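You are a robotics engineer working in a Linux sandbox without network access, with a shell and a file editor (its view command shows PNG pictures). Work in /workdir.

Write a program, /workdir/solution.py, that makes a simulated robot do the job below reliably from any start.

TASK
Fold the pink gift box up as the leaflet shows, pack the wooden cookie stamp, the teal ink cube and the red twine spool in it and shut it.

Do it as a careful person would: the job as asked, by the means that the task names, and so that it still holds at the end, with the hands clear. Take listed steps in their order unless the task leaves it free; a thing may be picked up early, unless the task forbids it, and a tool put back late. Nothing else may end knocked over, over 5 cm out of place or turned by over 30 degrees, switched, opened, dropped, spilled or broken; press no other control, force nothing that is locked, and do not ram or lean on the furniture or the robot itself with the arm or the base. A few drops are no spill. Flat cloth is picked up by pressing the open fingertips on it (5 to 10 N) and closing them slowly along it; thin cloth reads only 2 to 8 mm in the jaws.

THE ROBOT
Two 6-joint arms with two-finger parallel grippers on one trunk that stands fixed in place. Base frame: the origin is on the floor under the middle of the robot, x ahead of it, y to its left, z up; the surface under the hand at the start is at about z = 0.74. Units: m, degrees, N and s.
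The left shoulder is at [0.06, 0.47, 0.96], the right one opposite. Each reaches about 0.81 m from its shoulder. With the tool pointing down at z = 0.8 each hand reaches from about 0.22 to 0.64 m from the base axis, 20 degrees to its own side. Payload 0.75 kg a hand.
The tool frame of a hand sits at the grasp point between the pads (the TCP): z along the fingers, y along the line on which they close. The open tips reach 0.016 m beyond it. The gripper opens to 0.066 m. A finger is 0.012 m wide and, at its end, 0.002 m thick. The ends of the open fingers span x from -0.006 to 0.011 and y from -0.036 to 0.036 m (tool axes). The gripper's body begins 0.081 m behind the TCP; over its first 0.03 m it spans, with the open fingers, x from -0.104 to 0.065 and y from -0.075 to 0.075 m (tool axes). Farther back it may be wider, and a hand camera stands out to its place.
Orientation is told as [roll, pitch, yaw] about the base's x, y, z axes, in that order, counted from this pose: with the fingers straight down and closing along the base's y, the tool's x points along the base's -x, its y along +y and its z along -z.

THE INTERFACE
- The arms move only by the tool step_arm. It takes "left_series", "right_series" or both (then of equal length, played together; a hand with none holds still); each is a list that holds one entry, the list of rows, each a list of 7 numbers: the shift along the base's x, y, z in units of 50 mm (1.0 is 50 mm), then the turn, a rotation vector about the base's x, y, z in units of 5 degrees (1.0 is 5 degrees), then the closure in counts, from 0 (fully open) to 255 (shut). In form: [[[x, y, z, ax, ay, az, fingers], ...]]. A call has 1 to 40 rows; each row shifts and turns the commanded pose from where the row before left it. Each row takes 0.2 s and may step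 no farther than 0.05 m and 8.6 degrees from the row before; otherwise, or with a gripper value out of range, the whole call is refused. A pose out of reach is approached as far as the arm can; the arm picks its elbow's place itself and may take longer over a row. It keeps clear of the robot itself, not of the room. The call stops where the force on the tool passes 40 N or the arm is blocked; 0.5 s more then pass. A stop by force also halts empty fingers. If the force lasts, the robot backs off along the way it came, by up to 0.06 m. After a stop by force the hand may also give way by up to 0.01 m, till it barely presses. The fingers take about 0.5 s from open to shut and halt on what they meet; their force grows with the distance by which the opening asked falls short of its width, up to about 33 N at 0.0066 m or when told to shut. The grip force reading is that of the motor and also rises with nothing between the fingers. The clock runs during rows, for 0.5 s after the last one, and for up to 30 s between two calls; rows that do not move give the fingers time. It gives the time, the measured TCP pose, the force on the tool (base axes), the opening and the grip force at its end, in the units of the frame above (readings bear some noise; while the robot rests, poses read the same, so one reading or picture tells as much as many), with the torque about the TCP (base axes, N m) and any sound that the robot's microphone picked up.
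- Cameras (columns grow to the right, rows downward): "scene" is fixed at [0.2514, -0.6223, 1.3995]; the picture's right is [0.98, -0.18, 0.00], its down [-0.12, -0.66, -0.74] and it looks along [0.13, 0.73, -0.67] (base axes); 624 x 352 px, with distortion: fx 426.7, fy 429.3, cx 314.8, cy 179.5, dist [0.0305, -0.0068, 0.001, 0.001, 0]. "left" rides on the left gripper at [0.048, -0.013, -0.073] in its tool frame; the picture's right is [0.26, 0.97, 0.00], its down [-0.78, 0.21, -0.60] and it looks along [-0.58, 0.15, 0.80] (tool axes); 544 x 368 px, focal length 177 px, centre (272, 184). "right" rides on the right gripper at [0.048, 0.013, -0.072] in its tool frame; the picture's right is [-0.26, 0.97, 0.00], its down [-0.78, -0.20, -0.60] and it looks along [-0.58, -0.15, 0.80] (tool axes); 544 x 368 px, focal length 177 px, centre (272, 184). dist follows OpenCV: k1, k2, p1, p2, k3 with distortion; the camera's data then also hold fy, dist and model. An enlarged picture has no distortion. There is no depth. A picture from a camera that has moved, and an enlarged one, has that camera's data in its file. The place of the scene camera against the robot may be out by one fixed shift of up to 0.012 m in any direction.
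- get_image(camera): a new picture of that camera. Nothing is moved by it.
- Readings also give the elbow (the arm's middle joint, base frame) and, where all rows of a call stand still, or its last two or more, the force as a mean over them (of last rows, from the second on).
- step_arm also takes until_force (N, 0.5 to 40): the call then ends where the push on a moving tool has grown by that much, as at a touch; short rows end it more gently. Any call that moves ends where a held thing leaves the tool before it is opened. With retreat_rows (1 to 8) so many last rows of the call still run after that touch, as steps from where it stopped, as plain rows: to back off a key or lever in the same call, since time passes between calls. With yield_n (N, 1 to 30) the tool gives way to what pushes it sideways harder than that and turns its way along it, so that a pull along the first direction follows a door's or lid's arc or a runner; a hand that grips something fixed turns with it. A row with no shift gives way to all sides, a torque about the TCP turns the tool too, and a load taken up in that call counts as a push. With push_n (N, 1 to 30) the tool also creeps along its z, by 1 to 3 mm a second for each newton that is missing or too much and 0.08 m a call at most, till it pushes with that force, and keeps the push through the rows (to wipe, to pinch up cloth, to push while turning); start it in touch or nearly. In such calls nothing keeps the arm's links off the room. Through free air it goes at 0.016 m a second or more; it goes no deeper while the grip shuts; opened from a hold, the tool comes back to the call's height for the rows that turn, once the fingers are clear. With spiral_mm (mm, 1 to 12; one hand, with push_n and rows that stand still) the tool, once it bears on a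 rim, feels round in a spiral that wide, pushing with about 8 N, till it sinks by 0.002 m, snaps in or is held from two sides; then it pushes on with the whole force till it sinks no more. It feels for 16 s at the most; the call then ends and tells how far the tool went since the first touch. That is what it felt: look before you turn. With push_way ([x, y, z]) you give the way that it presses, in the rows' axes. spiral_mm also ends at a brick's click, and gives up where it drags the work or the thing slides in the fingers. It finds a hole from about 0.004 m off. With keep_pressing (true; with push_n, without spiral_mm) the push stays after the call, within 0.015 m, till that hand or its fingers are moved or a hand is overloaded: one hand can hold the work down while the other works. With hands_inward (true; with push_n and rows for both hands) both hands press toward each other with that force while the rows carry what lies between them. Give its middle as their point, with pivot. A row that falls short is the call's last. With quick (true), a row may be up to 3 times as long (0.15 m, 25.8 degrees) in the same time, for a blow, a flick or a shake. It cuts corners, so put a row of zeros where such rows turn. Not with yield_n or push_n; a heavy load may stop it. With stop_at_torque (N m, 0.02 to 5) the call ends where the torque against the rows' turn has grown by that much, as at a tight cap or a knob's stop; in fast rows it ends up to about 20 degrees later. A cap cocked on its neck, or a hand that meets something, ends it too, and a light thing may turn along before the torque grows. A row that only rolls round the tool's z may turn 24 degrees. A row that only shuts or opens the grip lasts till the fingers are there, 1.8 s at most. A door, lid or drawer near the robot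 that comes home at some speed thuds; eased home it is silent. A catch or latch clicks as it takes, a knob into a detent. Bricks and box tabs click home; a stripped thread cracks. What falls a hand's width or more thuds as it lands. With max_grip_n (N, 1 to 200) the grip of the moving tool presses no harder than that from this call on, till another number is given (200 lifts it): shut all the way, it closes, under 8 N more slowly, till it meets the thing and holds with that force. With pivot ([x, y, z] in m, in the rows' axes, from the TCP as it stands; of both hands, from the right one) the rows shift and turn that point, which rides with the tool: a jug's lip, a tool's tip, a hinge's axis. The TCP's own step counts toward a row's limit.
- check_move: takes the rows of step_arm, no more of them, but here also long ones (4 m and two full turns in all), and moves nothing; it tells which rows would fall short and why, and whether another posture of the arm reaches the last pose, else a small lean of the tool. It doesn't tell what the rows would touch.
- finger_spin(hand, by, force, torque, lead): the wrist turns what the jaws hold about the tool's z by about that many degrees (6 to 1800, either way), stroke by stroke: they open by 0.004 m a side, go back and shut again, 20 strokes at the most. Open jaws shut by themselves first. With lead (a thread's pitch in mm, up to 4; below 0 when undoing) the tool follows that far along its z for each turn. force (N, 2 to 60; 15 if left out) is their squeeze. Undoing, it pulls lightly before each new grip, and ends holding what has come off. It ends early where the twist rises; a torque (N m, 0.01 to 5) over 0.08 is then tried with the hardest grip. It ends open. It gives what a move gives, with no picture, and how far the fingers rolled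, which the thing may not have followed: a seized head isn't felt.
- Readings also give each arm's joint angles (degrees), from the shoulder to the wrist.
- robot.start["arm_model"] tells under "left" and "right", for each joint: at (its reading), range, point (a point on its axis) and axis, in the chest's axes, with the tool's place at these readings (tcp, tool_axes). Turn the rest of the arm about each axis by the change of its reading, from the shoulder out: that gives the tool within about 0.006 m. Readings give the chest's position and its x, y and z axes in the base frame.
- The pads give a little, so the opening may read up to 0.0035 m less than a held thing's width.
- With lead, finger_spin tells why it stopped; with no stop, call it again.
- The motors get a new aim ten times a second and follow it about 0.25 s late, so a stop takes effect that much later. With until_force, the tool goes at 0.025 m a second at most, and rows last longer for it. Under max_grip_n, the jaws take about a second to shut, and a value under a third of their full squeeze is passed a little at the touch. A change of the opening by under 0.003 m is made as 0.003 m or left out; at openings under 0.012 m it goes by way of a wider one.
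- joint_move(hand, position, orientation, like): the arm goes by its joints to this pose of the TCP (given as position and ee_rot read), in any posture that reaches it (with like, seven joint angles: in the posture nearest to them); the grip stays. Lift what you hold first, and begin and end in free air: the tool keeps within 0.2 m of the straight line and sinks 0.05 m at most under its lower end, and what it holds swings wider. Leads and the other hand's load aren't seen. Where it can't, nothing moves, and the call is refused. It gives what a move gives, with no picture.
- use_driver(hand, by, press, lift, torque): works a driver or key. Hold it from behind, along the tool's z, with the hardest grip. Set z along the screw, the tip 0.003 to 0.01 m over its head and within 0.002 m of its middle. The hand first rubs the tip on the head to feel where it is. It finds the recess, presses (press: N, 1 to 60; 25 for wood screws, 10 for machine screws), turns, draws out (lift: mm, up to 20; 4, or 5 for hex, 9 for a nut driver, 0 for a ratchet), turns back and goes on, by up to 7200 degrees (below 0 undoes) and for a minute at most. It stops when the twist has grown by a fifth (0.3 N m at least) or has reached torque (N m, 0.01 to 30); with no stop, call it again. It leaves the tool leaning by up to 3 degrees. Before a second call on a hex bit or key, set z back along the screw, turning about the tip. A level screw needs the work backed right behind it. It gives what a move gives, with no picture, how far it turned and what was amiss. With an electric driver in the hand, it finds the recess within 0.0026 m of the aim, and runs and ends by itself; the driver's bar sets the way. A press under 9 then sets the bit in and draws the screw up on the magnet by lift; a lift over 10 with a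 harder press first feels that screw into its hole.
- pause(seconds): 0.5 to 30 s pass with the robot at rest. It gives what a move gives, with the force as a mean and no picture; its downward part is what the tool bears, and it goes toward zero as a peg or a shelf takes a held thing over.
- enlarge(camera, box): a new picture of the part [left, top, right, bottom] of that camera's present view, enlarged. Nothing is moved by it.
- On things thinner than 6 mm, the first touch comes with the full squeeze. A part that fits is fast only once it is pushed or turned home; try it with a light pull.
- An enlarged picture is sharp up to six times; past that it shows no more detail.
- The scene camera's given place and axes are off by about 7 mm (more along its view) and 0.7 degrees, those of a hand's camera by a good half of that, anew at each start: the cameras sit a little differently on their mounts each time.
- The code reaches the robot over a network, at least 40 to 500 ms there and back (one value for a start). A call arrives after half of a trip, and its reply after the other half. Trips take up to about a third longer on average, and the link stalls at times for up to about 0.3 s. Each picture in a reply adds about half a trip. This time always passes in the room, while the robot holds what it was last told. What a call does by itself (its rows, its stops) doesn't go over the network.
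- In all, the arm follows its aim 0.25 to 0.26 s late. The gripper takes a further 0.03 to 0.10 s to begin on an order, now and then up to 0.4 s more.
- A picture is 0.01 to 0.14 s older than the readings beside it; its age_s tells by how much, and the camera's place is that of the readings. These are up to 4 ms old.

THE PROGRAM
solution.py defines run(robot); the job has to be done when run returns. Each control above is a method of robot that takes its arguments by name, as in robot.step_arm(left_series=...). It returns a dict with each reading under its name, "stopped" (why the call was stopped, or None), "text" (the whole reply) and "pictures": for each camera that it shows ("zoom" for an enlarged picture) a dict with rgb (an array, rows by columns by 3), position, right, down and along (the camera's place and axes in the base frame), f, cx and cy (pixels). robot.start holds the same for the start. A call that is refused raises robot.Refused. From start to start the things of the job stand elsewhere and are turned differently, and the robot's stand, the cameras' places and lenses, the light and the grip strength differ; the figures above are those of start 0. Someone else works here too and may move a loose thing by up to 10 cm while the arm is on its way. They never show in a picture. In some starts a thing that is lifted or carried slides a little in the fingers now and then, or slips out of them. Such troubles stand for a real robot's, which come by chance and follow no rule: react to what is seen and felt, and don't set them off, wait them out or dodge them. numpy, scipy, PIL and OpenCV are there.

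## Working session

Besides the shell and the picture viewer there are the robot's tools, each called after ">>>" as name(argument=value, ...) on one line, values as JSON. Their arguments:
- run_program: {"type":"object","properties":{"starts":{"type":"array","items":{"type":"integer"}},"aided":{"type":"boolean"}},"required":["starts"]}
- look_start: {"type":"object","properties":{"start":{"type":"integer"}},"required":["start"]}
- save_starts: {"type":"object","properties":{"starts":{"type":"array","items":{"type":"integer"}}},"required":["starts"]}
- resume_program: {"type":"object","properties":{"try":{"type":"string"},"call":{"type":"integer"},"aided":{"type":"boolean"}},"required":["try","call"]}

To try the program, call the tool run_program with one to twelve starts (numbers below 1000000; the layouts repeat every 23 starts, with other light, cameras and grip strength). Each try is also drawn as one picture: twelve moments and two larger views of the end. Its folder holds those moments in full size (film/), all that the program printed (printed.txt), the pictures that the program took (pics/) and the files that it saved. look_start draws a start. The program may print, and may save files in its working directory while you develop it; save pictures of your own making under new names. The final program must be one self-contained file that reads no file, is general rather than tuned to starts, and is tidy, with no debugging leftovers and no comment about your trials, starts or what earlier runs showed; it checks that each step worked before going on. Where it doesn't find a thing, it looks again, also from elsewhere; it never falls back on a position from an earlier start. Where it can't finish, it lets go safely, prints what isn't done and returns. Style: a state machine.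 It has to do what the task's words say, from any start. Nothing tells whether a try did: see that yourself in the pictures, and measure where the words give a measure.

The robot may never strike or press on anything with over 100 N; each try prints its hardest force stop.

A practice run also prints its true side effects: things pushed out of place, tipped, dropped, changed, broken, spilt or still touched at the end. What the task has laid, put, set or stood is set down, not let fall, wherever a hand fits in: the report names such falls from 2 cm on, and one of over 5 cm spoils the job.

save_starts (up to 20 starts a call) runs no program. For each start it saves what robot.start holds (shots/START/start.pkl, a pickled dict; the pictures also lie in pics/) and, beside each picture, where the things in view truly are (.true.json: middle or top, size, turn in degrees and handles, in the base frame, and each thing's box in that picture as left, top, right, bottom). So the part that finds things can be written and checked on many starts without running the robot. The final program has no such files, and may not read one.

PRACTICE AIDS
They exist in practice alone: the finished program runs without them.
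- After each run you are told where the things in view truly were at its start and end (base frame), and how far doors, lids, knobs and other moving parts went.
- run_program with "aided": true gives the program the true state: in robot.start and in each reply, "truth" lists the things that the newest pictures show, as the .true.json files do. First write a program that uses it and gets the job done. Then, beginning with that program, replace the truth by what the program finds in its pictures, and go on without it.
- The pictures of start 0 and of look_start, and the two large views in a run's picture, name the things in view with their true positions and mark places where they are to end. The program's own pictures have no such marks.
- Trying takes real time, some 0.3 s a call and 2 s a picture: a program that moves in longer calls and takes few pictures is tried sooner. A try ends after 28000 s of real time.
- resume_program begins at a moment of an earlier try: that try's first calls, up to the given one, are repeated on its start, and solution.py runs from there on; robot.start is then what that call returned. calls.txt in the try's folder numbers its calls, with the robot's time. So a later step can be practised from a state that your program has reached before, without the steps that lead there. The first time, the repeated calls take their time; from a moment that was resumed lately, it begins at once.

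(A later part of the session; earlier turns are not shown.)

```bash
cd /workdir && cat src/f_moves.py
```

```text
def leaning(heading, lean):
    """Direction from the fingertips to the wrist."""
    return turn(Z, heading) @ turn(Y, lean) @ Z


def hand_at(place, point, wrist, closing, finger=0.0):
    """Tip frame for a point (mm) and directions in a frame; finger is that point's offset on the closing line."""
    axes = tool_axes(-np.asarray(wrist, float), np.asarray(closing, float))
    return place @ frame(np.asarray(point, float) * MM, axes) @ frame([0, -finger, 0])


def raised(pose, height):
    return frame(height * Z) @ pose


def pinching(carton, name, along, hand, lean, gap, x, height=0.0):
    """One fingertip stands on the card at a flap's crease, the other lies outward of it."""
    height += 1.5 + 2 * np.sin(np.radians(max(-lean, 0)))
    return Stance(hand_at(carton.crease(name), (x, along, height), leaning(0, lean), hand * X, -hand * gap / 2), gap)


def backed(pose, distance):
    return pose @ frame([0, 0, -distance])


def pinch_courses(carton, name, length, along, roll):
    x = max(length * np.cos(np.radians(carton.angles[name])) - 63.3, -5)
    for hand in (1, -1):
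        steps = [(2, x, 45), (2, x + 3, 25), (2, x + 1, 5), (2, x, 5), (2, x, 0), (-roll / 2, x, 0), (-roll, x, 0)]
        yield [pinching(carton, name, along, hand, lean, OPEN_GAP, x, height) for lean, x, height in steps]


def pinch_up(body, carton, name, length, along, roll):
    """Lift a flap a little: the outer fingertip pinches its edge, and the hand rolls in about the inner one."""
    arm, crease, load = body.left, carton.crease(name), -24 * Z
    course = body.begin(arm, pinch_courses(carton, name, length, along, roll), carton, list(PANELS))
    hand = np.sign(course[0].pose[:3, 1] @ crease[:3, 0])
    body.go({arm: course[1:3]}, 0.08)
    body.go({arm: course[3:4]}, 0.1)
    body.settle(arm)
    body.go({arm: course[4:5]}, 0.02)
    body.press(arm, load)
    body.squeeze(arm, 0, 6, max_grip_n=6)
    gap = arm.gap
    x = (apply(inverse(crease), arm.pose[:3, 3])[0] - gap / 2) / MM
    rolling = [pinching(carton, name, along, hand, -lean, gap, x).pose for lean in (0, 2, *np.linspace(4, roll, 6))]
    body.move(arm, rolling, 0.05, push=load)
    body.call("pause", seconds=3)
    held = arm.gap > 0.04
    body.move(arm, rolling[-2:-5:-1], 0.05, push=load / 3)
    body.squeeze(arm, OPEN_GAP, 3)
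    body.move(arm, [raised(arm.target, 0.003), pinching(carton, name, along, hand, 0, OPEN_GAP, x + 4, 45).pose])
    return held


def front_stance(carton, tip, lean, skew, hand, gap, push=np.zeros(3)):
    """A hand over the front wall, with its outer fingertip at a point (mm) and a force in the crease's frame."""
    crease = carton.crease("front")
    pose = hand_at(crease, np.add(tip, (0, -26, 0)), turn(Y, lean) @ turn(X, skew) @ Z, hand * slope(-lean), hand * max(gap, CARD) / 2)
    return Stance(pose, gap, crease[:3, :3] @ push)


FRONT_HANDS = list(product((0, 14, -14, 26, -26), (1, -1)))
FRONT_PANELS = ["front", "base", "left front ear", "right front ear"]


def erect_courses(carton):
    """The fingers get around the creased front wall, grip it and turn it past upright."""
    rest = np.radians(carton.angles["front"])
    for hand in FRONT_HANDS:
        def under(x, z):
            return front_stance(carton, (x, 0, z), 45, *hand, 0.03)

        def gripping(angle, gap=0.0, radius=41):
            return front_stance(carton, turn(Y, -angle) @ [radius, 0, -1.5 - gap / 2 / MM], 90 - angle, *hand, gap)

        yield Course(start=[under(85, 50)], near=[under(68, 6)],
                     grip=[under(61 * (np.cos(rest) - np.sin(rest)) + 9, 6), gripping(45)],
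                     turn=[gripping(angle) for angle in np.linspace(56, 115, 6)],
                     back=[gripping(angle) for angle in np.linspace(102, 66, 4)],
                     leave=[gripping(66, 0.03, radius) for radius in (41, 90)])


def over_courses(carton, top, radius=55):
    """One fingertip gets behind the raised front wall and pushes it far over; its ears give way at last."""
    rest = min(carton.angles["front"], 82)
    for hand in FRONT_HANDS:
        def pushing(angle, force=0.0, off=0.0):
            lean = np.interp(angle, (90, 160), (8, 19))
            tip = turn(Y, -angle) @ [radius, 0, -1.5]
            if angle < 90 - lean:
                tip = turn(Y, -angle) @ [62.7, 0, -1.5] - (62.7 - radius) * leaning(0, lean)
            return front_stance(carton, tip + off * X, lean, *hand, 0.03 + off * MM, force * slope(angle + 90))

        first = pushing(rest, off=12)
        yield Course(start=[first._replace(pose=raised(first.pose, 0.04))], near=[first],
                     push=[pushing(angle, (angle - rest) / 12) for angle in np.linspace(rest, 140, 7)],
                     force=[pushing(angle, (angle - 126) / 3) for angle in np.arange(top, 147, -4)[::-1]],
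                     back=[*(pushing(angle) for angle in (145, 125, 105, 88)), pushing(85, off=10)],
                     leave=[first._replace(pose=raised(pushing(85, off=12).pose, 0.04))])


def flap_courses(carton, side):
    """The open fingertips come down on a flat side."""
    s = sign_of(side)
    for heading, lean, x, roll in product((90, 70, 50, 110), (30, 20), (0, 14), (90, 270, 60, 240, 120, 300)):
        pose = carton.base @ frame([x * MM, s * 0.182, CARD], hand_axes(s * heading, lean, roll))
        yield [Stance(raised(pose, height), OPEN_GAP) for height in (0.04, 0.006, 0)]


def hold_down(body, carton, side, force=18):
    arm = body.arms[side]
    course = body.travel(arm, flap_courses(carton, side), carton, side_panels_of(side)[:3])
    body.go({arm: course[1:2]}, 0.1)
    body.go({arm: course[2:]}, 0.02)
    body.press(arm, -force * Z)


def hand_axes(heading, lean, roll):
    """Tool axes for a hand that leans toward a heading; at no roll the fingers close in the plane of the lean."""
    return turn(Z, heading) @ turn(Y, lean) @ turn(Z, roll - 90) @ DOWN


FINGER_EDGES = np.array([(*(finger_size(depth) * turn(Z, angle)[:2, 0]), -depth)
                         for depth in range(0, 60, 2) for angle in range(0, 360, 30)]) * MM


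def against(carton, name, point, axes):
    """The shut hand's tip frame over a point (mm) of a flap, with the fingers just touching its outer face."""
    flap = carton.flap(name)
    pose = frame(apply(flap, np.array([*point, 0]) * MM), carton.base[:3, :3] @ axes)
    beyond, height = carton.beside(name, apply(pose, FINGER_EDGES))
    return frame(-flap[:3, 2] * (height[beyond < 0].max() + CARD / 2)) @ pose


def sign_of(side):
    return 1 if side == "left" else -1


def ear_courses(carton, side, end, top=152):
    """The shut fingertips get behind an ear, low down, swing it in (to the ninth stance) and let it come back."""
    name, s = f"{side} {end} ear", sign_of(side)
    point = (45, -15 * np.sign(carton.crease(name)[2, 1]))
    angles = [*np.linspace(carton.angles[name], top, 7), top - 25, top - 55]
    shares = np.clip(np.array(angles) / top, 0, 1)
    states = [carton.bent({name: angle, end: (1 - k) * carton.angles[end] + k * 92}) for angle, k in zip(angles, shares)]
    choices = {"back": ((62, 75), (110, 128, 146), (32, 40, 48), (24, 36)),
               "front": ((110, 140), (72, 90), (8, 20, 32), (30, 42))}[end]
    for h0, h1, l0, l1, roll, twist in product(*choices, (0, 180), (0, 35, -35)):
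        poses = [against(state, name, point, hand_axes(s * (h0 + k * (h1 - h0)), l0 + k * (l1 - l0), roll + twist))
                 for state, k in zip(states, shares)]
        first, last = (frame(-0.012 * states[k].flap(name)[:3, 2]) @ poses[k] for k in (0, -1))
        yield [Stance(pose, 0) for pose in (backed(first, 0.05), first, *poses, backed(last, 0.05))]


def slope(angle):
    """Direction in a crease's frame, so many degrees up from outward."""
    return turn(Y, -angle) @ X


def on_inner(outer, curl, radius, off=1.5):
    """A point (mm, in the outer wall's crease frame) over the inner wall, for two angles of the rolled side."""
    inner = outer + curl
    return 63.1 * slope(outer) + 6.6 * slope(outer + curl / 2) + radius * slope(inner) + off * slope(inner - 90)


def side_stance(carton, side, tip, lean, gap, finger, hand, twist=0):
    """A hand that leans outward over a side, its lower (-1) or upper (1) fingertip at a point."""
    crease, s = carton.crease(side + " outer"), sign_of(side)
    return Stance(hand_at(crease, tip + [0, 14 * s, 0], turn(X, -8 * s) @ leaning(0, lean),
                          hand * turn(Z, twist) @ slope(-lean), -hand * finger * gap / 2), gap)


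def curl_courses(carton, side, lean=45, overlap=22):
    """The lower finger slips under a side's raised edge (third stance), then curls the side up and inward."""
    def lifting(outer, curl):
        if outer + curl < 90 - lean:
            return on_inner(outer, curl, 61) - overlap * leaning(0, lean)
        return on_inner(outer, curl, 61 - overlap, 2.5)

    shapes = [(12, 6), (22, 13), (32, 21), (45, 31), (60, 42), (76, 53), (90, 66)]
    tips = np.array([(152, 0, 60), (144, 0, 18), *(lifting(*shape) for shape in shapes)])
    for hand in (1, -1):
        yield [side_stance(carton, side, tip, lean, OPEN_GAP, -1, hand) for tip in tips]


def roll_courses(carton, side, radius=42):
    """The upper fingertip folds the inner wall over, the lower one backs the outer wall, and they close on both.
    Closing while the hand leans inward keeps the tabs off the floor; leaning further drives them into their slots."""
    outer, curl = carton.angles[side + " outer"], carton.angles[side + " top"] + carton.angles[side + " inner"]
    for first_lean, twist, hand in product((30, 22), (0, 7, -7), (1, -1)):
        def pushing(outer, curl, off=3):
            return side_stance(carton, side, on_inner(outer, curl, radius, off), first_lean, OPEN_GAP, 1, hand, twist)

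        def pinching(curl, lean):
            tip = on_inner(90, curl, radius)
            gap = max((2 - tip[0]) / np.cos(np.radians(lean)), ([-1, 0, 64] - tip) @ slope(-lean))
            return side_stance(carton, side, tip, lean, gap * MM, 1, hand, twist)

        first = pushing(outer, curl, 22)
        yield Course(
            start=[first._replace(pose=backed(first.pose, 0.05))], near=[first],
            push=[pushing(*shape) for shape in np.linspace((outer, curl), (90, 85), 6)],
            fold=[pinching(*shape) for shape in np.linspace((100, first_lean), (145, -12), 6)],
            close=[pinching(*shape) for shape in np.linspace((155, -12), (180, -8), 4)],
            seat=[pinching(180, lean) for lean in (-4, -17)])


def wing_courses(carton, place, top=144):
    """The left hand grips the lifted wing, slides the blank to a place by it, and there raises the back wall."""
    def swung(angle, straighten=0, place=place):
        keys = (0, 45, 70, 105, 135)
        lid, wing = np.interp(angle, keys, (0, 0, 0, 0, -3)), np.interp(angle, keys, (45, 30, 19, 6, 0))
        return Carton(place, {"back": angle, "lid": lid, "left wing": -straighten if straighten else wing})

    resting = Carton(place, {"back": 78, "left wing": -3})
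    for skew, hand in product((-18, -9, 0), (1, -1)):
        def under(x, z):
            return Stance(hand_at(carton.crease("left wing"), (x, -12, z), leaning(1.1 * skew, 45),
                                  hand * leaning(1.1 * skew, -45), -hand * 0.015), 0.03)

        def holding(state, out=0.0, gap=0.0):
            pose = hand_at(state.flap("left wing"), (36, -12, 0), turn(Z, skew) @ X, hand * Z)
            return Stance(backed(pose, out), gap)

        stops = [holding(swung(0, place=stop)) for stop in np.linspace(carton.place, place, 5)]
        yield Course(
            start=[under(80, 50)], near=[under(64, 3)], grip=[under(44, 2), stops[0]], slide=stops[1:],
            swing=[holding(swung(angle)) for angle in np.linspace(9, top, 15)],
            back=[holding(swung(*shape)) for shape in ((130, 4), (115, 10), (100, 16), (85, 20))],
            rest=[holding(resting)], leave=[holding(resting, out, 0.04) for out in (0, 0.04)])


WING_PANELS = ["left wing", "lid", "tuck", "back"]


def raise_back_wall(body, carton, place):
    """Tells whether the fingers got hold of the wing."""
    arm = body.left
    course = approach(body, arm, wing_courses(carton, place), carton, WING_PANELS, 4)
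    body.go({arm: course.grip}, 0.04, max_grip_n=30)
    body.squeeze(arm, 0, 5)
    if arm.gap < 0.0012:
        body.go({arm: course.grip[:1] + course.near + course.start}, 0.06)
        return False
    body.go({arm: course.slide}, 0.06)
    blank = Carton(place)
    blank.coming = [blank.bent({"back": angle}) for angle in range(70, 151, 10)]
    hold_down(body, blank, "right")
    body.go({arm: course.swing}, 0.06)
    body.call("pause", seconds=5)
    body.go({arm: course.back}, 0.06)
    body.call("pause", seconds=2)
    body.go({arm: course.rest}, 0.06)
    body.squeeze(arm, 0.04, 3)
    body.go({arm: course.leave}, 0.1)
    body.move(body.right, [raised(body.right.target, height) for height in (0.003, 0.06)])
    return True


def erect_front_wall(body, carton):
    arm = body.left
    course = approach(body, arm, erect_courses(carton), carton, FRONT_PANELS)
    body.go({arm: course.grip}, 0.04, max_grip_n=200)
    body.squeeze(arm, 0, 4)
    body.go({arm: course.turn}, 0.04)
    body.call("pause", seconds=3)
    body.go({arm: course.back}, 0.04)
    body.go({arm: course.leave}, 0.08)


def overbend_front_wall(body, carton, top):
    """Fold the front wall so far over that it springs back to upright."""
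    arm = body.left
    course = approach(body, arm, over_courses(carton, top), carton, FRONT_PANELS)
    body.go({arm: course.push}, 0.04)
    for stance in course.force:
        body.go({arm: [stance]}, 0.02)
        body.call("pause", seconds=2)
        if np.linalg.norm(arm.force) > 28:
            break
    body.call("pause", seconds=5)
    body.go({arm: course.back + course.leave}, 0.06)


def drag_courses(carton, places):
    """The upright fingertips come down on the flat left side (third stance) and take the box through some places."""
    for heading in (0, 180):
        poses = [hand_at(lying(*place), (0, 138, 3), Z, turn(Z, heading) @ X) for place in (carton.place, *places)]
        yield [Stance(pose, OPEN_GAP) for pose in (raised(poses[0], 0.04), raised(poses[0], 0.006), *poses)]


def drag(body, carton, places, force=22):
    arm = body.left
    course = body.begin(arm, drag_courses(carton, places), carton, side_panels_of("left")[:3], 3)
    body.go({arm: course[1:2]}, 0.1)
    body.settle(arm)
    body.go({arm: course[2:3]}, 0.02)
    body.press(arm, -force * Z)
    stances = []
    for old, new in zip(course[2:], course[3:]):
        way = (new.pose - old.pose)[:3, 3]
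        push = -force * Z + 0.45 * force * way / max(np.linalg.norm(way), 0.005)
        stances += [Stance(blend(old.pose, new.pose, share), OPEN_GAP, push) for share in (0.05, 1)]
    body.go({arm: stances}, 0.05)
    body.press(arm, -force * Z)
    body.move(arm, [raised(arm.target, 0.003), raised(arm.target, 0.04)])


def push_ear(body, arm, carton, side, end, top=156):
    course = body.travel(arm, ear_courses(carton, side, end, top), carton, [f"{side} {end} ear"])
    body.go({arm: course[1:2]}, 0.08)
    body.settle(arm)
    body.go({arm: course[2:9]}, 0.04)
    body.call("pause", seconds=4)
    body.go({arm: course[9:]}, 0.04)


def lid_courses(carton, side, height):
    """The fingers reach over a wing, one on each face, as far as the lid."""
    s = sign_of(side)
    for pitch, hand in product((10, 22), (1, -1)):
        pose = hand_at(carton.flap("lid"), (height, s * 55, 0), turn(Z, -s * pitch) @ Y * s, hand * Z)
        yield [Stance(backed(pose, 0.1), 0.05), Stance(pose, 0.05)]


def carry_courses(carton, places):
    """The fingers come down over the tuck, grip the lid, draw it upright and slide the box through some places."""
    stops = [carton.place]
    for place in places:
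        stops += list(np.linspace(stops[-1], place, int(abs(place[2] - stops[-1][2]) / 0.4) + 2)[1:])
    leant = apply(inverse(carton.base) @ carton.flap("lid"), [0.12, 0, 0])[0] / MM
    for lean, hand in product((0, 22, 45, -22), (1, -1)):
        def holding(place, x, z, gap=0.0, out=0.0):
            pose = hand_at(lying(*place), (x, 1.2 * lean, z), leaning(90, lean), hand * X)
            return Stance(backed(pose, out), gap)

        yield Course(start=[holding(stops[0], leant, 153, OPEN_GAP, 0.1)], down=[holding(stops[0], leant, 153, OPEN_GAP)],
                     upright=[holding(stops[0], 68, 153, 0.012)],
                     carry=[*(holding(stop, 70, 156) for stop in stops), holding(stops[-1], 70, 153)],
                     leave=[holding(stops[-1], leant, 153, OPEN_GAP, out) for out in (0, 0.1)])


def carry(body, carton, places):
    arm = body.left
    course = body.begin(arm, carry_courses(carton, places), carton, ["lid", "tuck", "left wing", "right wing"], 2)
    body.go({arm: course.down}, 0.08)
    body.go({arm: course.upright}, 0.04)
    body.settle(arm)
    body.squeeze(arm, 0, 6, max_grip_n=30)
    body.go({arm: course.carry}, 0.06)
    body.squeeze(arm, 0.012, 3)
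    body.go({arm: course.leave}, 0.1)


class Hold:
    """A hand that grips a panel of the box and keeps it down."""

    def __init__(self, body, arm, carton, panel):
        self.body, self.arm, self.carton, self.panel = body, arm, carton, panel
        self.grasp = inverse(carton.panel(panel)) @ arm.target

    def pose(self, carton):
        return carton.panel(self.panel) @ self.grasp

    def take(self, poses, force=0, speed=0.05):
        self.body.move(self.arm, poses, speed, gap=0, push=-force * Z)

    def shift(self, old, new, force):
        """Slide the box over the table from one place to another, and bear down on it again."""
        grasp = inverse(lying(*old)) @ self.arm.target
        self.body.press(self.arm, -1 * Z)
        self.take([lying(*place) @ grasp for place in np.linspace(old, new, 5)[1:]], 1)
        self.body.press(self.arm, -force * Z)

    def let_go(self, way):
        self.body.press(self.arm, 0 * Z)
        self.body.squeeze(self.arm, 0.04, 3)
        self.body.move(self.arm, [backed(self.arm.target, way)])


def grip_lid(body, carton, side, force, height=48):
    """The right hand grips the lid from one side and bears down along it."""
    arm = body.right
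    course = body.begin(arm, lid_courses(carton, side, height), carton, ["lid", side + " wing"])
    body.go({arm: course[1:]}, 0.06)
    body.settle(arm)
    body.squeeze(arm, 0, 7, max_grip_n=30)
    body.press(arm, -force * carton.flap("back")[:3, 0])
    return Hold(body, arm, carton, "lid")


def pull_upright(hold, carton):
    angles = np.linspace((carton.angles["back"], carton.angles["lid"]), (95, -5), 4)
    hold.take([hold.pose(carton.bent({"back": back, "lid": lid})) for back, lid in angles], 12, 0.03)


def side_panels_of(side):
    return [f"{side} {name}" for name in ("outer", "top", "inner", "front ear", "back ear")]


def curl_side(body, hold, carton, side):
    """The holding hand tips the box so that a side's edge rises; the left hand gets under it and curls it up."""
    arm, s = body.left, sign_of(side)
    course = body.travel(arm, curl_courses(carton, side), carton, side_panels_of(side))
    level, pivot = hold.arm.target, carton.base @ frame([0, -s * 0.0933, 0])
    hold.take([pivot @ frame(axes=turn(X, s * 10)) @ inverse(pivot) @ level], 0, 0.03)
    body.go({arm: course[1:2]}, 0.06)
    body.settle(arm)
    body.go({arm: course[2:3]}, 0.04)
    hold.take([level], 12, 0.03)
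    body.go({arm: course[3:]}, 0.04)
    body.call("pause", seconds=4)
    body.go({arm: course[5:-1][::-1]}, 0.05)
    body.move(arm, [frame(carton.base[:3, 1] * s * 0.04 + 0.03 * Z) @ arm.target])


def roll_side(body, carton, side):
    """Fold a side's inner wall over the ears and pinch it home; tells whether its tabs clicked."""
    arm, clicks = body.left, body.clicks
    course = body.travel(arm, roll_courses(carton, side), carton, side_panels_of(side))
    body.go({arm: course.near}, 0.06)
    body.settle(arm)
    body.go({arm: course.push + course.fold}, 0.04, max_grip_n=200)
    body.go({arm: course.close}, 0.03)
    for force in (8, 14, 20):
        body.squeeze(arm, 0, 4)
        body.go({arm: [course.seat[1]._replace(gap=0, push=-force * Z)]}, 0.02)
        if body.clicks >= clicks + 2:
            break
        body.press(arm, 0 * Z)
        body.go({arm: course.seat[:1]}, 0.03)
    body.press(arm, 0 * Z)
    body.squeeze(arm, 0.035, 3)
    body.move(arm, [course.seat[0].pose, backed(course.seat[0].pose, 0.08)], 0.08)
    return body.clicks > clicks


def rounding(angle, radius, off=0.0):
    """Where (mm, in a crease's frame) a fingertip pushes a flap of the lid, which gives way a little."""
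    return turn(Y, -angle) @ [radius, 0, -2.5 - off] + [0, 0, 4 * np.sin(np.radians(max(angle, 0)))]


def round_courses(carton, name, skews, closing, radius=42):
    """One fingertip gets behind a flap of the lid and takes it round, while the other stays behind the lid."""
    crease, rest = carton.crease(name), carton.angles[name]
    for skew, hand in product(skews, (1, -1)):
        def leading(angle, off=0.0, behind=7):
            tip = rounding(angle, radius, off)
            gap = max(tip[2] + behind, 0) * MM
            return Stance(hand_at(crease, tip, turn(Z, skew) @ X, hand * Z, hand * gap / 2), gap)

        first, last = leading(rest, 16), leading(0.45 * closing[-1], 0, 14)
        yield Course(
            start=[first._replace(pose=backed(first.pose, 0.05))], near=[first],
            push=[leading(angle) for angle in np.linspace(rest, 90, 7)],
            close=[leading(angle, 0, 2) for angle in closing],
            release=[*(leading(angle, 0, 3) for angle in closing[-2::-1]), leading(90, 0, 8), last],
            leave=[last._replace(pose=backed(last.pose, 0.06))])


def approach(body, arm, courses, carton, touched, still=None):
    """Bring a hand exactly to the near stance of the best of some courses, and give that course."""
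    course = body.begin(arm, courses, carton, touched, still)
    body.go({arm: course.near}, 0.08)
    body.settle(arm)
    return course


def bend_tuck(body, carton):
    """Crease the tuck no further than leaves it spring to press on the front wall."""
    arm = body.left
    course = approach(body, arm, round_courses(carton, "tuck", (0, 25, -25), (105, 120)), carton, ["tuck", "lid"], 10)
    body.follow(arm, [course.push[k] for k in (1, 1, 2, 2, 2, 3, 3, 4, 5, 6)] + course.close, 0.04, max_grip_n=200)
    body.call("pause", seconds=4)
    body.go({arm: course.release + course.leave}, 0.06)


def flatten_wing(body, arm, carton, side):
    """Pinch a wing flat on the lid and keep hold of both; gives the course for letting go."""
    name, skews = side + " wing", -sign_of(side) * np.array([0, 15, 30, 45])
    courses = round_courses(carton, name, skews, (105, 120, 135, 150, 165, 178))
    course = approach(body, arm, courses, carton, [name, "lid"], 10)
    body.go({arm: course.push + course.close}, 0.04, max_grip_n=200)
    body.squeeze(arm, 0, 4)
    return course


def shut_courses(carton, radius=38):
    """One fingertip takes the tuck round till the wings stop it. The fingers grip the corner between lid and tuck
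    and swing it down till the tuck is in; then the one on the lid presses it home."""
    rest = carton.angles["lid"]
    for steep, sideways, hand in product((38, 46), (0, 20, -20), (1, -1)):
        def leaned(place, tip, steep, offset):
            wrist = turn(slope(90 - steep), sideways) @ slope(-steep)
            return hand_at(place, tip, wrist, hand * slope(90 - steep), hand * offset)

        def leading(angle, off=0.0):
            tip = rounding(angle, radius, off)
            gap = np.clip((tip[2] + 9) * MM / np.cos(np.radians(steep)), 0, OPEN_GAP)
            return Stance(leaned(carton.crease("tuck"), tip, steep, gap / 2), gap)

        corner = turn(Y, -115) @ [radius, 0, -1.5]
        width = (corner[2] + 1.5) / np.cos(np.radians(steep))
        spot = [115, 0, 0] + corner - width * slope(90 - steep)

        def cornering(lid, steep=steep, gap=0.0, force=0.0):
            pose = leaned(carton.bent({"lid": lid}).flap("lid"), spot, steep, -(gap or width * MM) / 2)
            return Stance(pose, gap, -force * Z)

        first, last = leading(carton.angles["tuck"], 14), cornering(90, 90, OPEN_GAP)
        yield Course(
            start=[first._replace(pose=backed(first.pose, 0.05))], near=[first],
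            push=[*(leading(angle) for angle in np.linspace(carton.angles["tuck"], 100, 4)),
                  cornering(rest, gap=width * MM + 0.003)],
            swing=[cornering(lid, force=4) for lid in np.linspace(rest, 65, 7)],
            press=[cornering(67, steep + 10, width * MM + 0.01), cornering(71, steep + 28, OPEN_GAP),
                   cornering(79, 85, OPEN_GAP), last],
            leave=[last._replace(pose=raised(last.pose, 0.06))])


def grip_corner(body, carton):
    """The left hand takes the corner between lid and tuck; gives the course for shutting."""
    arm = body.left
    course = approach(body, arm, shut_courses(carton), carton, ["lid", "tuck"], 6)
    body.follow(arm, course.push[1:], 0.04, 1.5)
    body.squeeze(arm, 0, 6, max_grip_n=10)
    return course


def swing_lid_shut(body, course):
    arm = body.left
    for stance in course.swing[::2] + course.press:
        body.go({arm: [stance]}, 0.04)
    body.press(arm, -10 * Z)
    body.call("pause", seconds=6)
    body.go({arm: course.leave}, 0.05)


def transfer_course(item, grasp, places, height):
    """The stances that take an item, in a grasp, through some frames of its top; it is carried at a height."""
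    def holding(place, gap=0.0, out=0.0):
        return Stance(backed(place @ grasp, out), gap)

    source, goal, loose = places[0], places[-1], (item.width + 9) * MM
    way = [raised(place, TABLE + ITEM_HEIGHT + height - place[2, 3]) for place in places]
    way[1:] = [blend(old, new, share) for old, new in zip(way, way[1:]) for share in (1 / 3, 2 / 3, 1)]
    return Course(start=[holding(source, OPEN_GAP, 0.07)], near=[holding(source, OPEN_GAP, 0.02)],
                  grip=[holding(source, OPEN_GAP)], carry=[holding(place) for place in way],
                  lower=[holding(raised(goal, 0.012))], place=[holding(raised(goal, -0.001))],
                  leave=[holding(goal, loose), holding(raised(goal, height + 0.01), loose)])


def grasp_at(heading, lean, hand):
    """Tip frame, in that of an item's top, with the fingers level on two sides of it."""
    return frame([0, 0, -0.011], hand_axes(heading, lean, 90 * hand))


def headings(item):
    return range(0, 360, 90 if item.width == item.size else 30)


def fetch_courses(item, source, spots):
    """The right hand brings an item to one of some spots on the table, turned as suits the arm."""
    for spot, heading, lean, hand, spin in product(spots, headings(item), (0, 15, 28, 40), (1, -1), (0, 40, -40)):
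        goal = frame([*spot, TABLE + ITEM_HEIGHT], turn(Z, spin) @ source[:3, :3])
        yield transfer_course(item, grasp_at(heading, lean, hand), [source, goal], 0.036)


def stow_courses(item, source, carton):
    """The left hand sets an item on its spot in the box, leaning toward the front and clear of the lid."""
    side = np.sign(apply(inverse(carton.base), source[:3, 3])[1])
    for heading, hand, wide in product(headings(item), (1, -1), (100, 150)):
        def at(x, y):
            return carton.base @ frame([x * MM, y * MM, CARD + ITEM_HEIGHT], turn(Z, 180 - heading))

        places = [source, at(item.spot[0] - 50, side * wide), at(item.spot[0] - 15, item.spot[1]), at(*item.spot)]
        yield transfer_course(item, grasp_at(heading, item.lean, hand), places, 0.078)


def transfer(body, arm, item, course):
    """Tells whether the item was in the fingers up to its goal."""
    def holds():
        return abs(arm.gap / MM - item.width) < 7

    body.go({arm: course.near}, 0.08)
    body.settle(arm)
    body.go({arm: course.grip}, 0.04)
    body.squeeze(arm, 0, 6, max_grip_n=25)
    kept = holds() and not body.go({arm: course.carry + course.lower}, 0.09, expect="left the tool") and holds()
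    if not kept:
        body.squeeze(arm, (item.width + 12) * MM, 3)
        body.move(arm, [raised(arm.target, TABLE + 0.1 - arm.target[2, 3])])
        return False
    body.settle(arm)
    body.go({arm: course.place}, 0.03)
    body.squeeze(arm, course.leave[0].gap, 4)
    body.go({arm: course.leave}, 0.08)
    return True
```

```bash
cd /workdir && cat src/e_motion.py src/b_arm.py
```

```text
class Trouble(Exception):
    """A step did not work."""


class Moved(Trouble):
    """A thing is not where it was seen."""


class Stance(NamedTuple):
    """Where a hand's fingertips are to be, its opening, and the force that it puts on the work."""
    pose: np.ndarray
    gap: float
    push: np.ndarray = np.zeros(3)


class Course(list):
    """Stances in their order, with the stages that they make up as attributes."""

    def __init__(self, **stages):
        super().__init__(stance for stage in stages.values() for stance in stage)
        vars(self).update(stages)


def closure(gap):
    return 255 * (1 - np.clip(gap / OPEN_GAP, 0, 1))


def finger_size(depth):
    """Half the width, and the thickness, of a finger so many millimetres from its end."""
    return 6 + 24 * min(depth / 52, 1), 2 + 25 * min(depth / 52, 1)


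def hand_balls():
    """Balls that fill a shut hand: centre in the tip frame, radius, and the way in which they open."""
    balls = []
    for depth, s, k in product((10, 20, 32, 46, 64, 84), (1, -1), (-1, 0, 1)):
        width, thickness = finger_size(depth)
        balls.append((k * (width - thickness / 2), s * thickness / 2, -depth, thickness / 2, s))
    balls += [(x, y, -114, 18, 0) for x, y in product((-15, 11), (-59, -30, 0, 30, 59))]
    balls += [(x, y, z, 16, 0) for x, y, z in product((-91, -65), (-10, 10), (-112, -135))]
    balls += [(47, y, -108, 17, 0) for y in (-14, 14)] + [(0, 0, z, 36, 0) for z in (-150, -185, -216)]
    return np.array(balls) * [MM, MM, MM, MM, 0.5]


HAND_BALLS = hand_balls()
ARM_RADII = np.r_[HAND_BALLS[:, 3], [0.033] * 5]


def arm_balls(arm, q, gap):
    pose, joints, _ = arm.chain.links(q)
    forearm = joints[4] + np.linspace(0.15, 0.9, 5)[:, None] * (joints[2] - joints[4])
    return np.vstack([apply(pose, HAND_BALLS[:, :3] + gap * HAND_BALLS[:, 4:] * Y), forearm])


def room_left(centres, carton, touched=()):
    """Distance of points from the box's panels, but for those to be touched."""
    room = np.ones(centres.shape[:-1])
    for shape, name in product([carton, *carton.coming] if carton else (), PANELS):
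        if name not in touched:
            beyond, height = shape.beside(name, centres)
            room = np.minimum(room, np.hypot(np.maximum(beyond, 0), height) - CARD / 2)
    return room


class Body:
    """Both arms and the cameras."""

    def __init__(self, robot):
        self.robot = robot
        self.arms = {side: Arm(robot.start, side) for side in SIDES}
        self.left, self.right = self.arms["left"], self.arms["right"]
        self.clicks = 0
        self.blocks = []                       # frames and half sizes of the things to keep clear of
        self.wary = True                       # the box lies loose, so somebody may have moved it

    def call(self, name, **arguments):
        reply = getattr(self.robot, name)(**arguments)
        self.clicks += str(reply.get("heard")).count("click")
        if "left_position" in reply:
            for arm in self.arms.values():
                arm.read(reply)
        return reply

    def look(self, camera):
        self.call("pause", seconds=0.5)
        return View(self.call("get_image", camera=camera)["pictures"][camera], self.arms.get(camera))

    def trace(self, courses, speed):
        """Joint angles, closure and force for each row and arm, on straight lines through the stances."""
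        paths = {arm: [] for arm in courses}
        last = {arm: Stance(arm.target, OPEN_GAP * (1 - arm.grip / 255), arm.push) for arm in courses}
        for stances in zip(*courses.values()):
            count = 1
            for arm, new in zip(courses, stances):
                distance, angle = apart(last[arm].pose, new.pose)
                count = max(count, distance / (0.2 * speed), angle / 6.5, abs(new.gap - last[arm].gap) / 0.022)
            count = int(np.ceil(count - 1e-6))
            for arm, new in zip(courses, stances):
                old, q = last[arm], paths[arm][-1][0] if paths[arm] else arm.aim
                for share in np.arange(1, count + 1) / count:
                    q, miss = arm.chain.solve(blend(old.pose, new.pose, share), q)
                    if miss > 0.002:
                        raise Trouble(f"the {arm.side} hand does not reach {np.round(new.pose[:3, 3], 3)}")
                    gap, push = old.gap + share * (new.gap - old.gap), old.push + share * (new.push - old.push)
                    paths[arm].append((q, closure(gap), push))
                last[arm] = new
        return paths

    def play(self, paths, expect=None, **options):
        """Run joint paths, given by arm. An expected stop ends them and is told by True; a flap that leaves the
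        fingers is passed over, and any other stop is trouble."""
        first, length = 0, max(len(path) for path in paths.values())
        while first < length:
            rows = range(first, min(first + 40, length))
            idle = {arm: (arm.aim, arm.push) for arm in self.arms.values() if arm not in paths}
            series = {arm.side + "_series": [[arm.row(*path[min(k, len(path) - 1)]) for k in rows]]
                      for arm, path in paths.items()}
            reply = self.call("step_arm", **series, **options)
            stopped, first = reply["stopped"], rows.stop
            if "out of reach" in reply["text"] and not stopped:
                for arm in paths:
                    arm.restart(1.0)
                raise Trouble("a hand fell short of its way")
            if stopped:
                for arm in paths:
                    arm.restart(0.45)
                for arm, (aim, push) in idle.items():
                    arm.restart(1.0)
                    self.play({arm: [(aim, arm.grip, share * push) for share in (0.5, 1)]})
                if expect and expect in stopped:
                    return True
                if "left the tool" not in stopped:
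                    raise Trouble("a hand was stopped on its way")
                first = rows.start + max(int(re.search(r"row (\d+)|$", stopped)[1] or 0) - 1, 1)
        return False

    def swing(self, arm, aim):
        """Go by the joints, which alone gets the wrist safely through its straight posture."""
        arm.row(aim, arm.grip, np.zeros(3))
        arm.astray = False
        goal = arm.command @ frame(-TIP)
        angles = Rotation.from_matrix(goal[:3, :3] @ DOWN).as_euler("xyz", degrees=True)
        self.call("joint_move", hand=arm.side, position=goal[:3, 3].tolist(), orientation=angles.tolist(),
                  like=np.insert(np.degrees(aim - arm.offset), 2, 0).tolist())

    def go(self, courses, speed, **options):
        return self.play(self.trace(courses, speed), **options)

    def move(self, arm, poses, speed=0.1, gap=None, push=(0, 0, 0), **options):
        gap = OPEN_GAP * (1 - arm.grip / 255) if gap is None else gap
        return self.go({arm: [Stance(pose, gap, np.array(push, float)) for pose in poses]}, speed, **options)

    def follow(self, arm, stances, speed, lever=1.2, **options):
        """Go through stances at work that gives way together with the hand that holds it; gives how far it has."""
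        holder = self.other(arm)
        origin, shift = holder.pose[:3, 3], np.eye(4)
        for stance in stances:
            self.go({arm: [stance._replace(pose=shift @ stance.pose)]}, speed, **options)
            shift = frame(lever * (holder.pose[:3, 3] - origin) * [1, 1, 0])
        return shift

    def other(self, arm):
        return self.left if arm is self.right else self.right

    def clearances(self, arm, path, gaps, carton, touched=()):
        """For each set of joint angles, the room around the arm; the fingertips may come down to the table."""
        other = self.other(arm)
        centres = np.array([arm_balls(arm, q, gap) for q, gap in zip(path, gaps)])
        between = cdist(centres.reshape(-1, 3), arm_balls(other, other.aim, other.gap)) - ARM_RADII
        between = between.min(1).reshape(len(path), -1) - 0.012
        over_table = np.where(ARM_RADII > 0.01, centres[..., 2] - TABLE, 1)
        as_read = np.array([arm_balls(arm, q - arm.offset, OPEN_GAP) for q in path])
        stand = np.maximum(as_read[..., 0] - STAND[0], as_read[..., 2] - STAND[1]) - GUARD
        blocks = [(np.abs(apply(inverse(place), centres)) - half).max(-1) for place, half in self.blocks]
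        rooms = [room_left(centres, carton, touched), between, over_table, stand, *blocks]
        return (np.minimum.reduce(rooms) - ARM_RADII).min(1)

    def choose(self, arm, courses, carton, touched=(), still=None):
        """Of some courses, the one that leaves the arm most at ease, and its first joint angles.
        The box lies still for so many stances."""
        rated = sorted(((*arm.chain.postures([s.pose for s in course]), course) for course in courses),
                       key=lambda entry: entry[0])
        best = (np.inf, None, None)
        for cost, path, course in rated:
            if cost >= best[0]:
                break
            room = self.clearances(arm, path, [s.gap for s in course], carton, touched)[:still].min()
            best = min(best, (cost + discomfort([room / 0.01]), path[0], course), key=lambda entry: entry[0])
        self.cost = best[0]
        return best[2], arm.chain.solve(best[2][0].pose, best[1])[0]

    def route(self, arm, goal, gap, carton):
        """Joint angles, one set a row, of a way through free air to the goal's joint angles."""
        def lifted(q, height):
            here = arm.chain.forward(q)
            return arm.chain.solve(frame(height * Z) @ here @ frame([0, 0, -height / 3]), q)[0]

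        def rows(corners):
            path = [corners[0]]
            for a, b in zip(corners, corners[1:]):
                frames = [arm.chain.forward(a + s * (b - a)) for s in np.linspace(0, 1, 7)]
                distance, angle = 6 * np.max([apart(*pair) for pair in zip(frames, frames[1:])], 0)
                count = int(np.ceil(max(distance / 0.035, angle / 7, np.degrees(np.abs(b - a).max()) / 10)))
                path += [a + (b - a) * (k + 1) / count for k in range(count)]
            return path

        rest = arm.chain.postures([arm.rest_pose])[1][0]
        heights = sorted(product((0, 0.06, 0.14), repeat=2), key=sum)
        best = (-1, None)
        for via, (first, last) in product(([], [rest]), heights):
            path = rows([arm.aim, lifted(arm.aim, first), *via, lifted(goal, last), goal]) + [goal]
            room = self.clearances(arm, path, [gap] * len(path), carton)
            above = [apply(arm.chain.forward(q), [0, 0, 0])[2] - TABLE for q in path]
            room = np.minimum(room, above)
            best = max(best, (room.min() - min(0.015, room[0], room[-1]), path), key=lambda pair: pair[0])
            if best[0] > -0.002:
                break
        return best[1][1:]

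    def travel(self, arm, courses, carton, touched=(), still=None):
        """Go through free air to the beginning of the best of some courses, and give that course."""
        course, goal = self.choose(arm, courses, carton, touched, still)
        if apart(arm.chain.forward(goal), course[0].pose)[0] > 0.002:
            raise Trouble(f"the {arm.side} hand does not reach {np.round(course[0].pose[:3, 3], 3)}")
        path = self.route(arm, goal, max(course[0].gap, arm.gap), carton)
        straight = [k for k, q in enumerate(path) if abs(q[4]) < np.radians(14)]
        rows = [(q, closure(course[0].gap), np.zeros(3)) for q in path]
        if arm.astray and not straight:
            straight = [len(path) - 1]
        if straight:
            beyond = min(straight[-1] + 1, len(path) - 1)
            self.play({arm: rows[:straight[0]]})
            self.swing(arm, path[beyond])
            rows = rows[beyond:]
        self.play({arm: rows})
        return course

    def begin(self, arm, courses, carton, touched, still=None):
        """Travel to the best of some courses, and see that the box is still where it was."""
        course = self.travel(arm, courses, carton, touched, still)
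        if self.wary:
            views = [self.look(arm.side)]
            share, count = agreement(views, refine(views, carton, carton.shown, (6, 4)), carton.shown, 3)
            if count > 20 and share < 0.45:
                raise Moved("the box is not where it was")
        return course

    def lookouts(self, arm, carton, foci, leans, distances):
        """Tip frames in easy reach, with their joint angles, in which a hand points at one of some foci."""
        for focus, heading, lean, roll, distance in product(foci, range(0, 360, 45), leans, range(0, 360, 90), distances):
            pose = backed(frame(focus, hand_axes(heading, lean, roll)), distance)
            cost, path = arm.chain.postures([pose])
            if cost < 0.15 and path[0, 4] > 0 and self.clearances(arm, path, [OPEN_GAP], carton)[0] > 0.03:
                yield pose, path[0]

    def look_from(self, arm, pose, carton):
        self.travel(arm, [[Stance(pose, OPEN_GAP)]], carton)
        return self.look(arm.side)

    def park(self, arm, carton):
        self.travel(arm, [[Stance(arm.rest_pose, OPEN_GAP)]], carton)

    def press(self, arm, force, rows=3):
        """Bear on whatever the fingertips touch with this force."""
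        shares = np.arange(1, rows + 1) / rows
        return self.play({arm: [(arm.aim, arm.grip, arm.push + s * (force - arm.push)) for s in shares]})

    def squeeze(self, arm, gap, rows=4, **options):
        """Open or shut the fingers where the hand is."""
        return self.play({arm: [(arm.aim, closure(gap), arm.push)] * rows}, **options)

    def settle(self, arm, within=0.0008, tries=3):
        """In free air, close in on the last target."""
        for _ in range(tries):
            if not within < apart(arm.pose, arm.target)[0] < 0.02:
                break
            lack = arm.aim - arm.offset - arm.q
            arm.learn_sag(0.7)
            arm.sense = np.where(np.abs(lack) > np.radians(0.12), np.sign(lack), arm.sense)
            self.play({arm: [(arm.aim, arm.grip, arm.push)] * 2})


def discomfort(margins):
    """Cost of margins that are ample at 1 and used up at 0."""
    return float((np.maximum(1 - np.array(margins), 0) ** 2).sum())


class Chain:
    """Kinematics of one arm, up to the middle of its fingertips."""

    JOINTS = [0, 1, 3, 4, 5, 6]

    def __init__(self, start, side):
        model = start["arm_model"][side]
        chest = np.array(start["chest position"])
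        self.rest = np.radians(model["at"])[self.JOINTS]
        self.limits = np.radians(model["range"])[self.JOINTS]
        self.points = np.array(model["point"])[self.JOINTS] + chest
        self.axes = np.array([unit(model["axis"][j]) for j in self.JOINTS])
        axes = Rotation.from_matrix(np.array(model["tool_axes"]).T).as_matrix()
        self.tip = frame(np.array(model["tcp"]) + chest, axes) @ frame(TIP)
        self.upright = self.links(np.zeros(6))

    def links(self, q):
        """Tip frame, and each joint's point and axis."""
        r, t = np.eye(3), np.zeros(3)
        points, axes = np.empty((6, 3)), np.empty((6, 3))
        for j in range(6):
            points[j], axes[j] = r @ self.points[j] + t, r @ self.axes[j]
            r = r @ rotation(self.axes[j] * (q[j] - self.rest[j]))
            t = points[j] - r @ self.points[j]
        return frame(t, r) @ self.tip, points, axes

    def forward(self, q):
        return self.links(q)[0]

    def jacobian(self, q):
        pose, points, axes = self.links(q)
        return pose, np.vstack([cross(axes, pose[:3, 3] - points).T, axes.T])

    def droop(self, q):
        """How far the arm's own weight pulls each joint past its command."""
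        pose, points, axes = self.links(q)
        weights = [(1, 0.79, 0.3 * points[1] + 0.7 * points[2]), (2, 0.32, (points[2] + points[3]) / 2),
                   (3, 0.41, (points[3] + points[4]) / 2), (4, 0.12, points[4]),
                   (5, 0.6, apply(pose, [-0.015, 0, -0.115]))]
        torque = sum(cross(at - points, -9.81 * mass * Z) * (np.arange(6) <= last)[:, None]
                     for last, mass, at in weights)
        return (torque * axes).sum(1) * np.radians([0, 0.145, 0.19, 0.8, 0.8, 0])

    def solve(self, goal, q):
        """Joint angles nearest to q for a tip frame, and what is still missing (m)."""
        weights = np.array([1, 1, 1, 0.3, 0.3, 0.3])
        for _ in range(40):
            pose, jac = self.jacobian(q)
            miss = np.r_[goal[:3, 3] - pose[:3, 3], rotvec(goal[:3, :3] @ pose[:3, :3].T)] * weights
            if np.abs(miss).max() < 5e-6:
                break
            jac = jac * weights[:, None]
            step = np.linalg.solve(jac.T @ jac + 1e-5 * np.eye(6), jac.T @ miss)
            q = np.clip(q + step * min(1, 0.4 / np.abs(step).max()), *self.limits.T)
        return q, np.linalg.norm(miss)

    def postures(self, poses):
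        """Joint angles along some tip frames, and how badly the arm likes them (0 at best, 1 and more at a limit)."""
        poses = np.array(poses)
        tip, points, axes = self.upright
        upper, fore = points[2] - points[1], points[4] - points[2]
        a, b = np.linalg.norm(upper), np.linalg.norm(fore)
        reach = (poses @ np.r_[apply(inverse(tip), points[4]), 1])[:, :3] - points[1]
        d = np.linalg.norm(reach, axis=1)
        swing, slope = np.arctan2(reach[:, 1], reach[:, 0]), np.arccos(reach[:, 2] / d)
        shoulder = slope - np.arccos(np.clip((a * a + d * d - b * b) / (2 * a * d), -1, 1))
        forearm = slope + np.arccos(np.clip((b * b + d * d - a * a) / (2 * b * d), -1, 1))
        shoulder -= np.arctan2(upper[0], upper[2])
        wrist = Rotation.from_euler("ZY", np.c_[swing, forearm]).inv() * Rotation.from_matrix(
            poses[:, :3, :3] @ tip[:3, :3].T)
        q = np.c_[swing, shoulder, forearm - shoulder, wrist.as_euler("ZYZ")]
        options = []
        for flip in (0, 1):
            option = q * [1, 1, 1, 1, 1 - 2 * flip, 1] + flip * np.pi * np.array([0, 0, 0, 1, 0, 1])
            rolls = np.unwrap(option[:, [3, 5]], axis=0)
            option[:, [3, 5]] = rolls - 2 * np.pi * np.round((rolls.max(0) + rolls.min(0)) / (4 * np.pi))
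            option *= axes.sum(1).round()
            slack = np.degrees(np.minimum(option - self.limits[:, 0], self.limits[:, 1] - option)).min()
            whirl = np.degrees(np.abs(np.diff(option[:, 3]))).max(initial=0)
            ease = [(0.6 - d.max()) / 0.09, (d.min() - 0.17) / 0.08, slack / 15, 1.4 - whirl / 50,
                    0.3 + np.degrees(np.abs(option[:, 4])).min() / 30]
            options.append((discomfort(ease) + 0.01 * np.abs(option[:, 3]).mean(), option))
        return min(options, key=lambda pair: pair[0])


class Arm:
    """One arm: its calibration, its commanded pose and the play of its joints."""

    FRICTION = np.radians([0.2, 0.58, 0.45, 0.15, 0.1, 0.22])
    STIFFNESS = np.array([100, 390, 300, 60, 70, 20])

    def __init__(self, start, side):
        self.side = side
        self.chain = Chain(start, side)
        self.offset = np.zeros(6)              # true joint angles less the readings
        self.mount = np.zeros(6)               # shift and turn of the camera on its mount
        self.read(start)
        self.command = frame(self.chain.forward(self.q - self.chain.droop(self.q))[:3, 3], DOWN)
        self.sag = np.zeros(6)                 # lead of the command that the model misses
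        self.sense = np.zeros(6)               # which way each joint last went
        self.aim = self.q + self.offset
        self.strain = np.zeros(6)
        self.push = np.zeros(3)
        self.grip = 0
        self.astray = True                     # the command is not known exactly, as after a stop

    def read(self, reply):
        angles = Rotation.from_euler("xyz", reply[self.side + "_ee_rot"], degrees=True)
        self.reading = frame(reply[self.side + "_position"], angles.as_matrix() @ DOWN) @ frame(TIP)
        coarse = np.radians(reply[self.side + "_joint angles"])[Chain.JOINTS]
        pose, jac = self.chain.jacobian(coarse)
        miss = self.reading[:3, 3] - pose[:3, 3]
        self.q = coarse + jac[:3].T @ np.linalg.solve(jac[:3] @ jac[:3].T + 1e-4 * np.eye(3), miss)
        self.gap = reply[self.side + "_finger_gap"]
        self.force = np.array(reply[self.side + "_ft_force"])

    @property
    def rest_pose(self):
        return frame([0.3, 0.4 if self.side == "left" else -0.3, 0.98], DOWN)

    @property
    def pose(self):
        """Where the fingertips truly are."""
        return self.chain.forward(self.q + self.offset)

    @property
    def target(self):
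        """Where the fingertips were last sent."""
        return self.chain.forward(self.aim)

    def row(self, aim, grip, push):
        """The step_arm row for these true joint angles, this closure and this force on the work."""
        strain = self.chain.jacobian(aim)[1][:3].T @ push / self.STIFFNESS
        moved = aim + strain - self.aim - self.strain
        self.sense = np.clip(self.sense + moved / np.radians(0.06), -1, 1)
        self.aim, self.strain, self.grip, self.push = aim, strain, grip, push
        lead = self.sag + strain + self.sense * self.FRICTION - self.chain.droop(aim)
        goal = self.chain.forward(aim - self.offset + lead)
        old, new = self.command @ frame(-TIP), goal @ frame(-TIP)
        self.command = goal
        shift = (new[:3, 3] - old[:3, 3]) / 0.05
        spin = np.degrees(rotvec(new[:3, :3] @ old[:3, :3].T)) / 5
        return [float(v) for v in np.r_[shift, spin]] + [int(round(grip))]

    def learn_sag(self, share):
        """After a move through free air, take up what the joints still lack."""
        self.sag = np.clip(self.sag + share * (self.aim - self.offset - self.q), -0.015, 0.015)

    def restart(self, sunk):
        """After a stop the command is the pose of that moment, from which the arm has sunk by a share of its droop."""
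        self.command = self.chain.forward(self.q - sunk * self.chain.droop(self.q))
        self.aim, self.astray = self.q + self.offset, True
        self.sense, self.strain, self.push = np.zeros(6), np.zeros(6), np.zeros(3)
```

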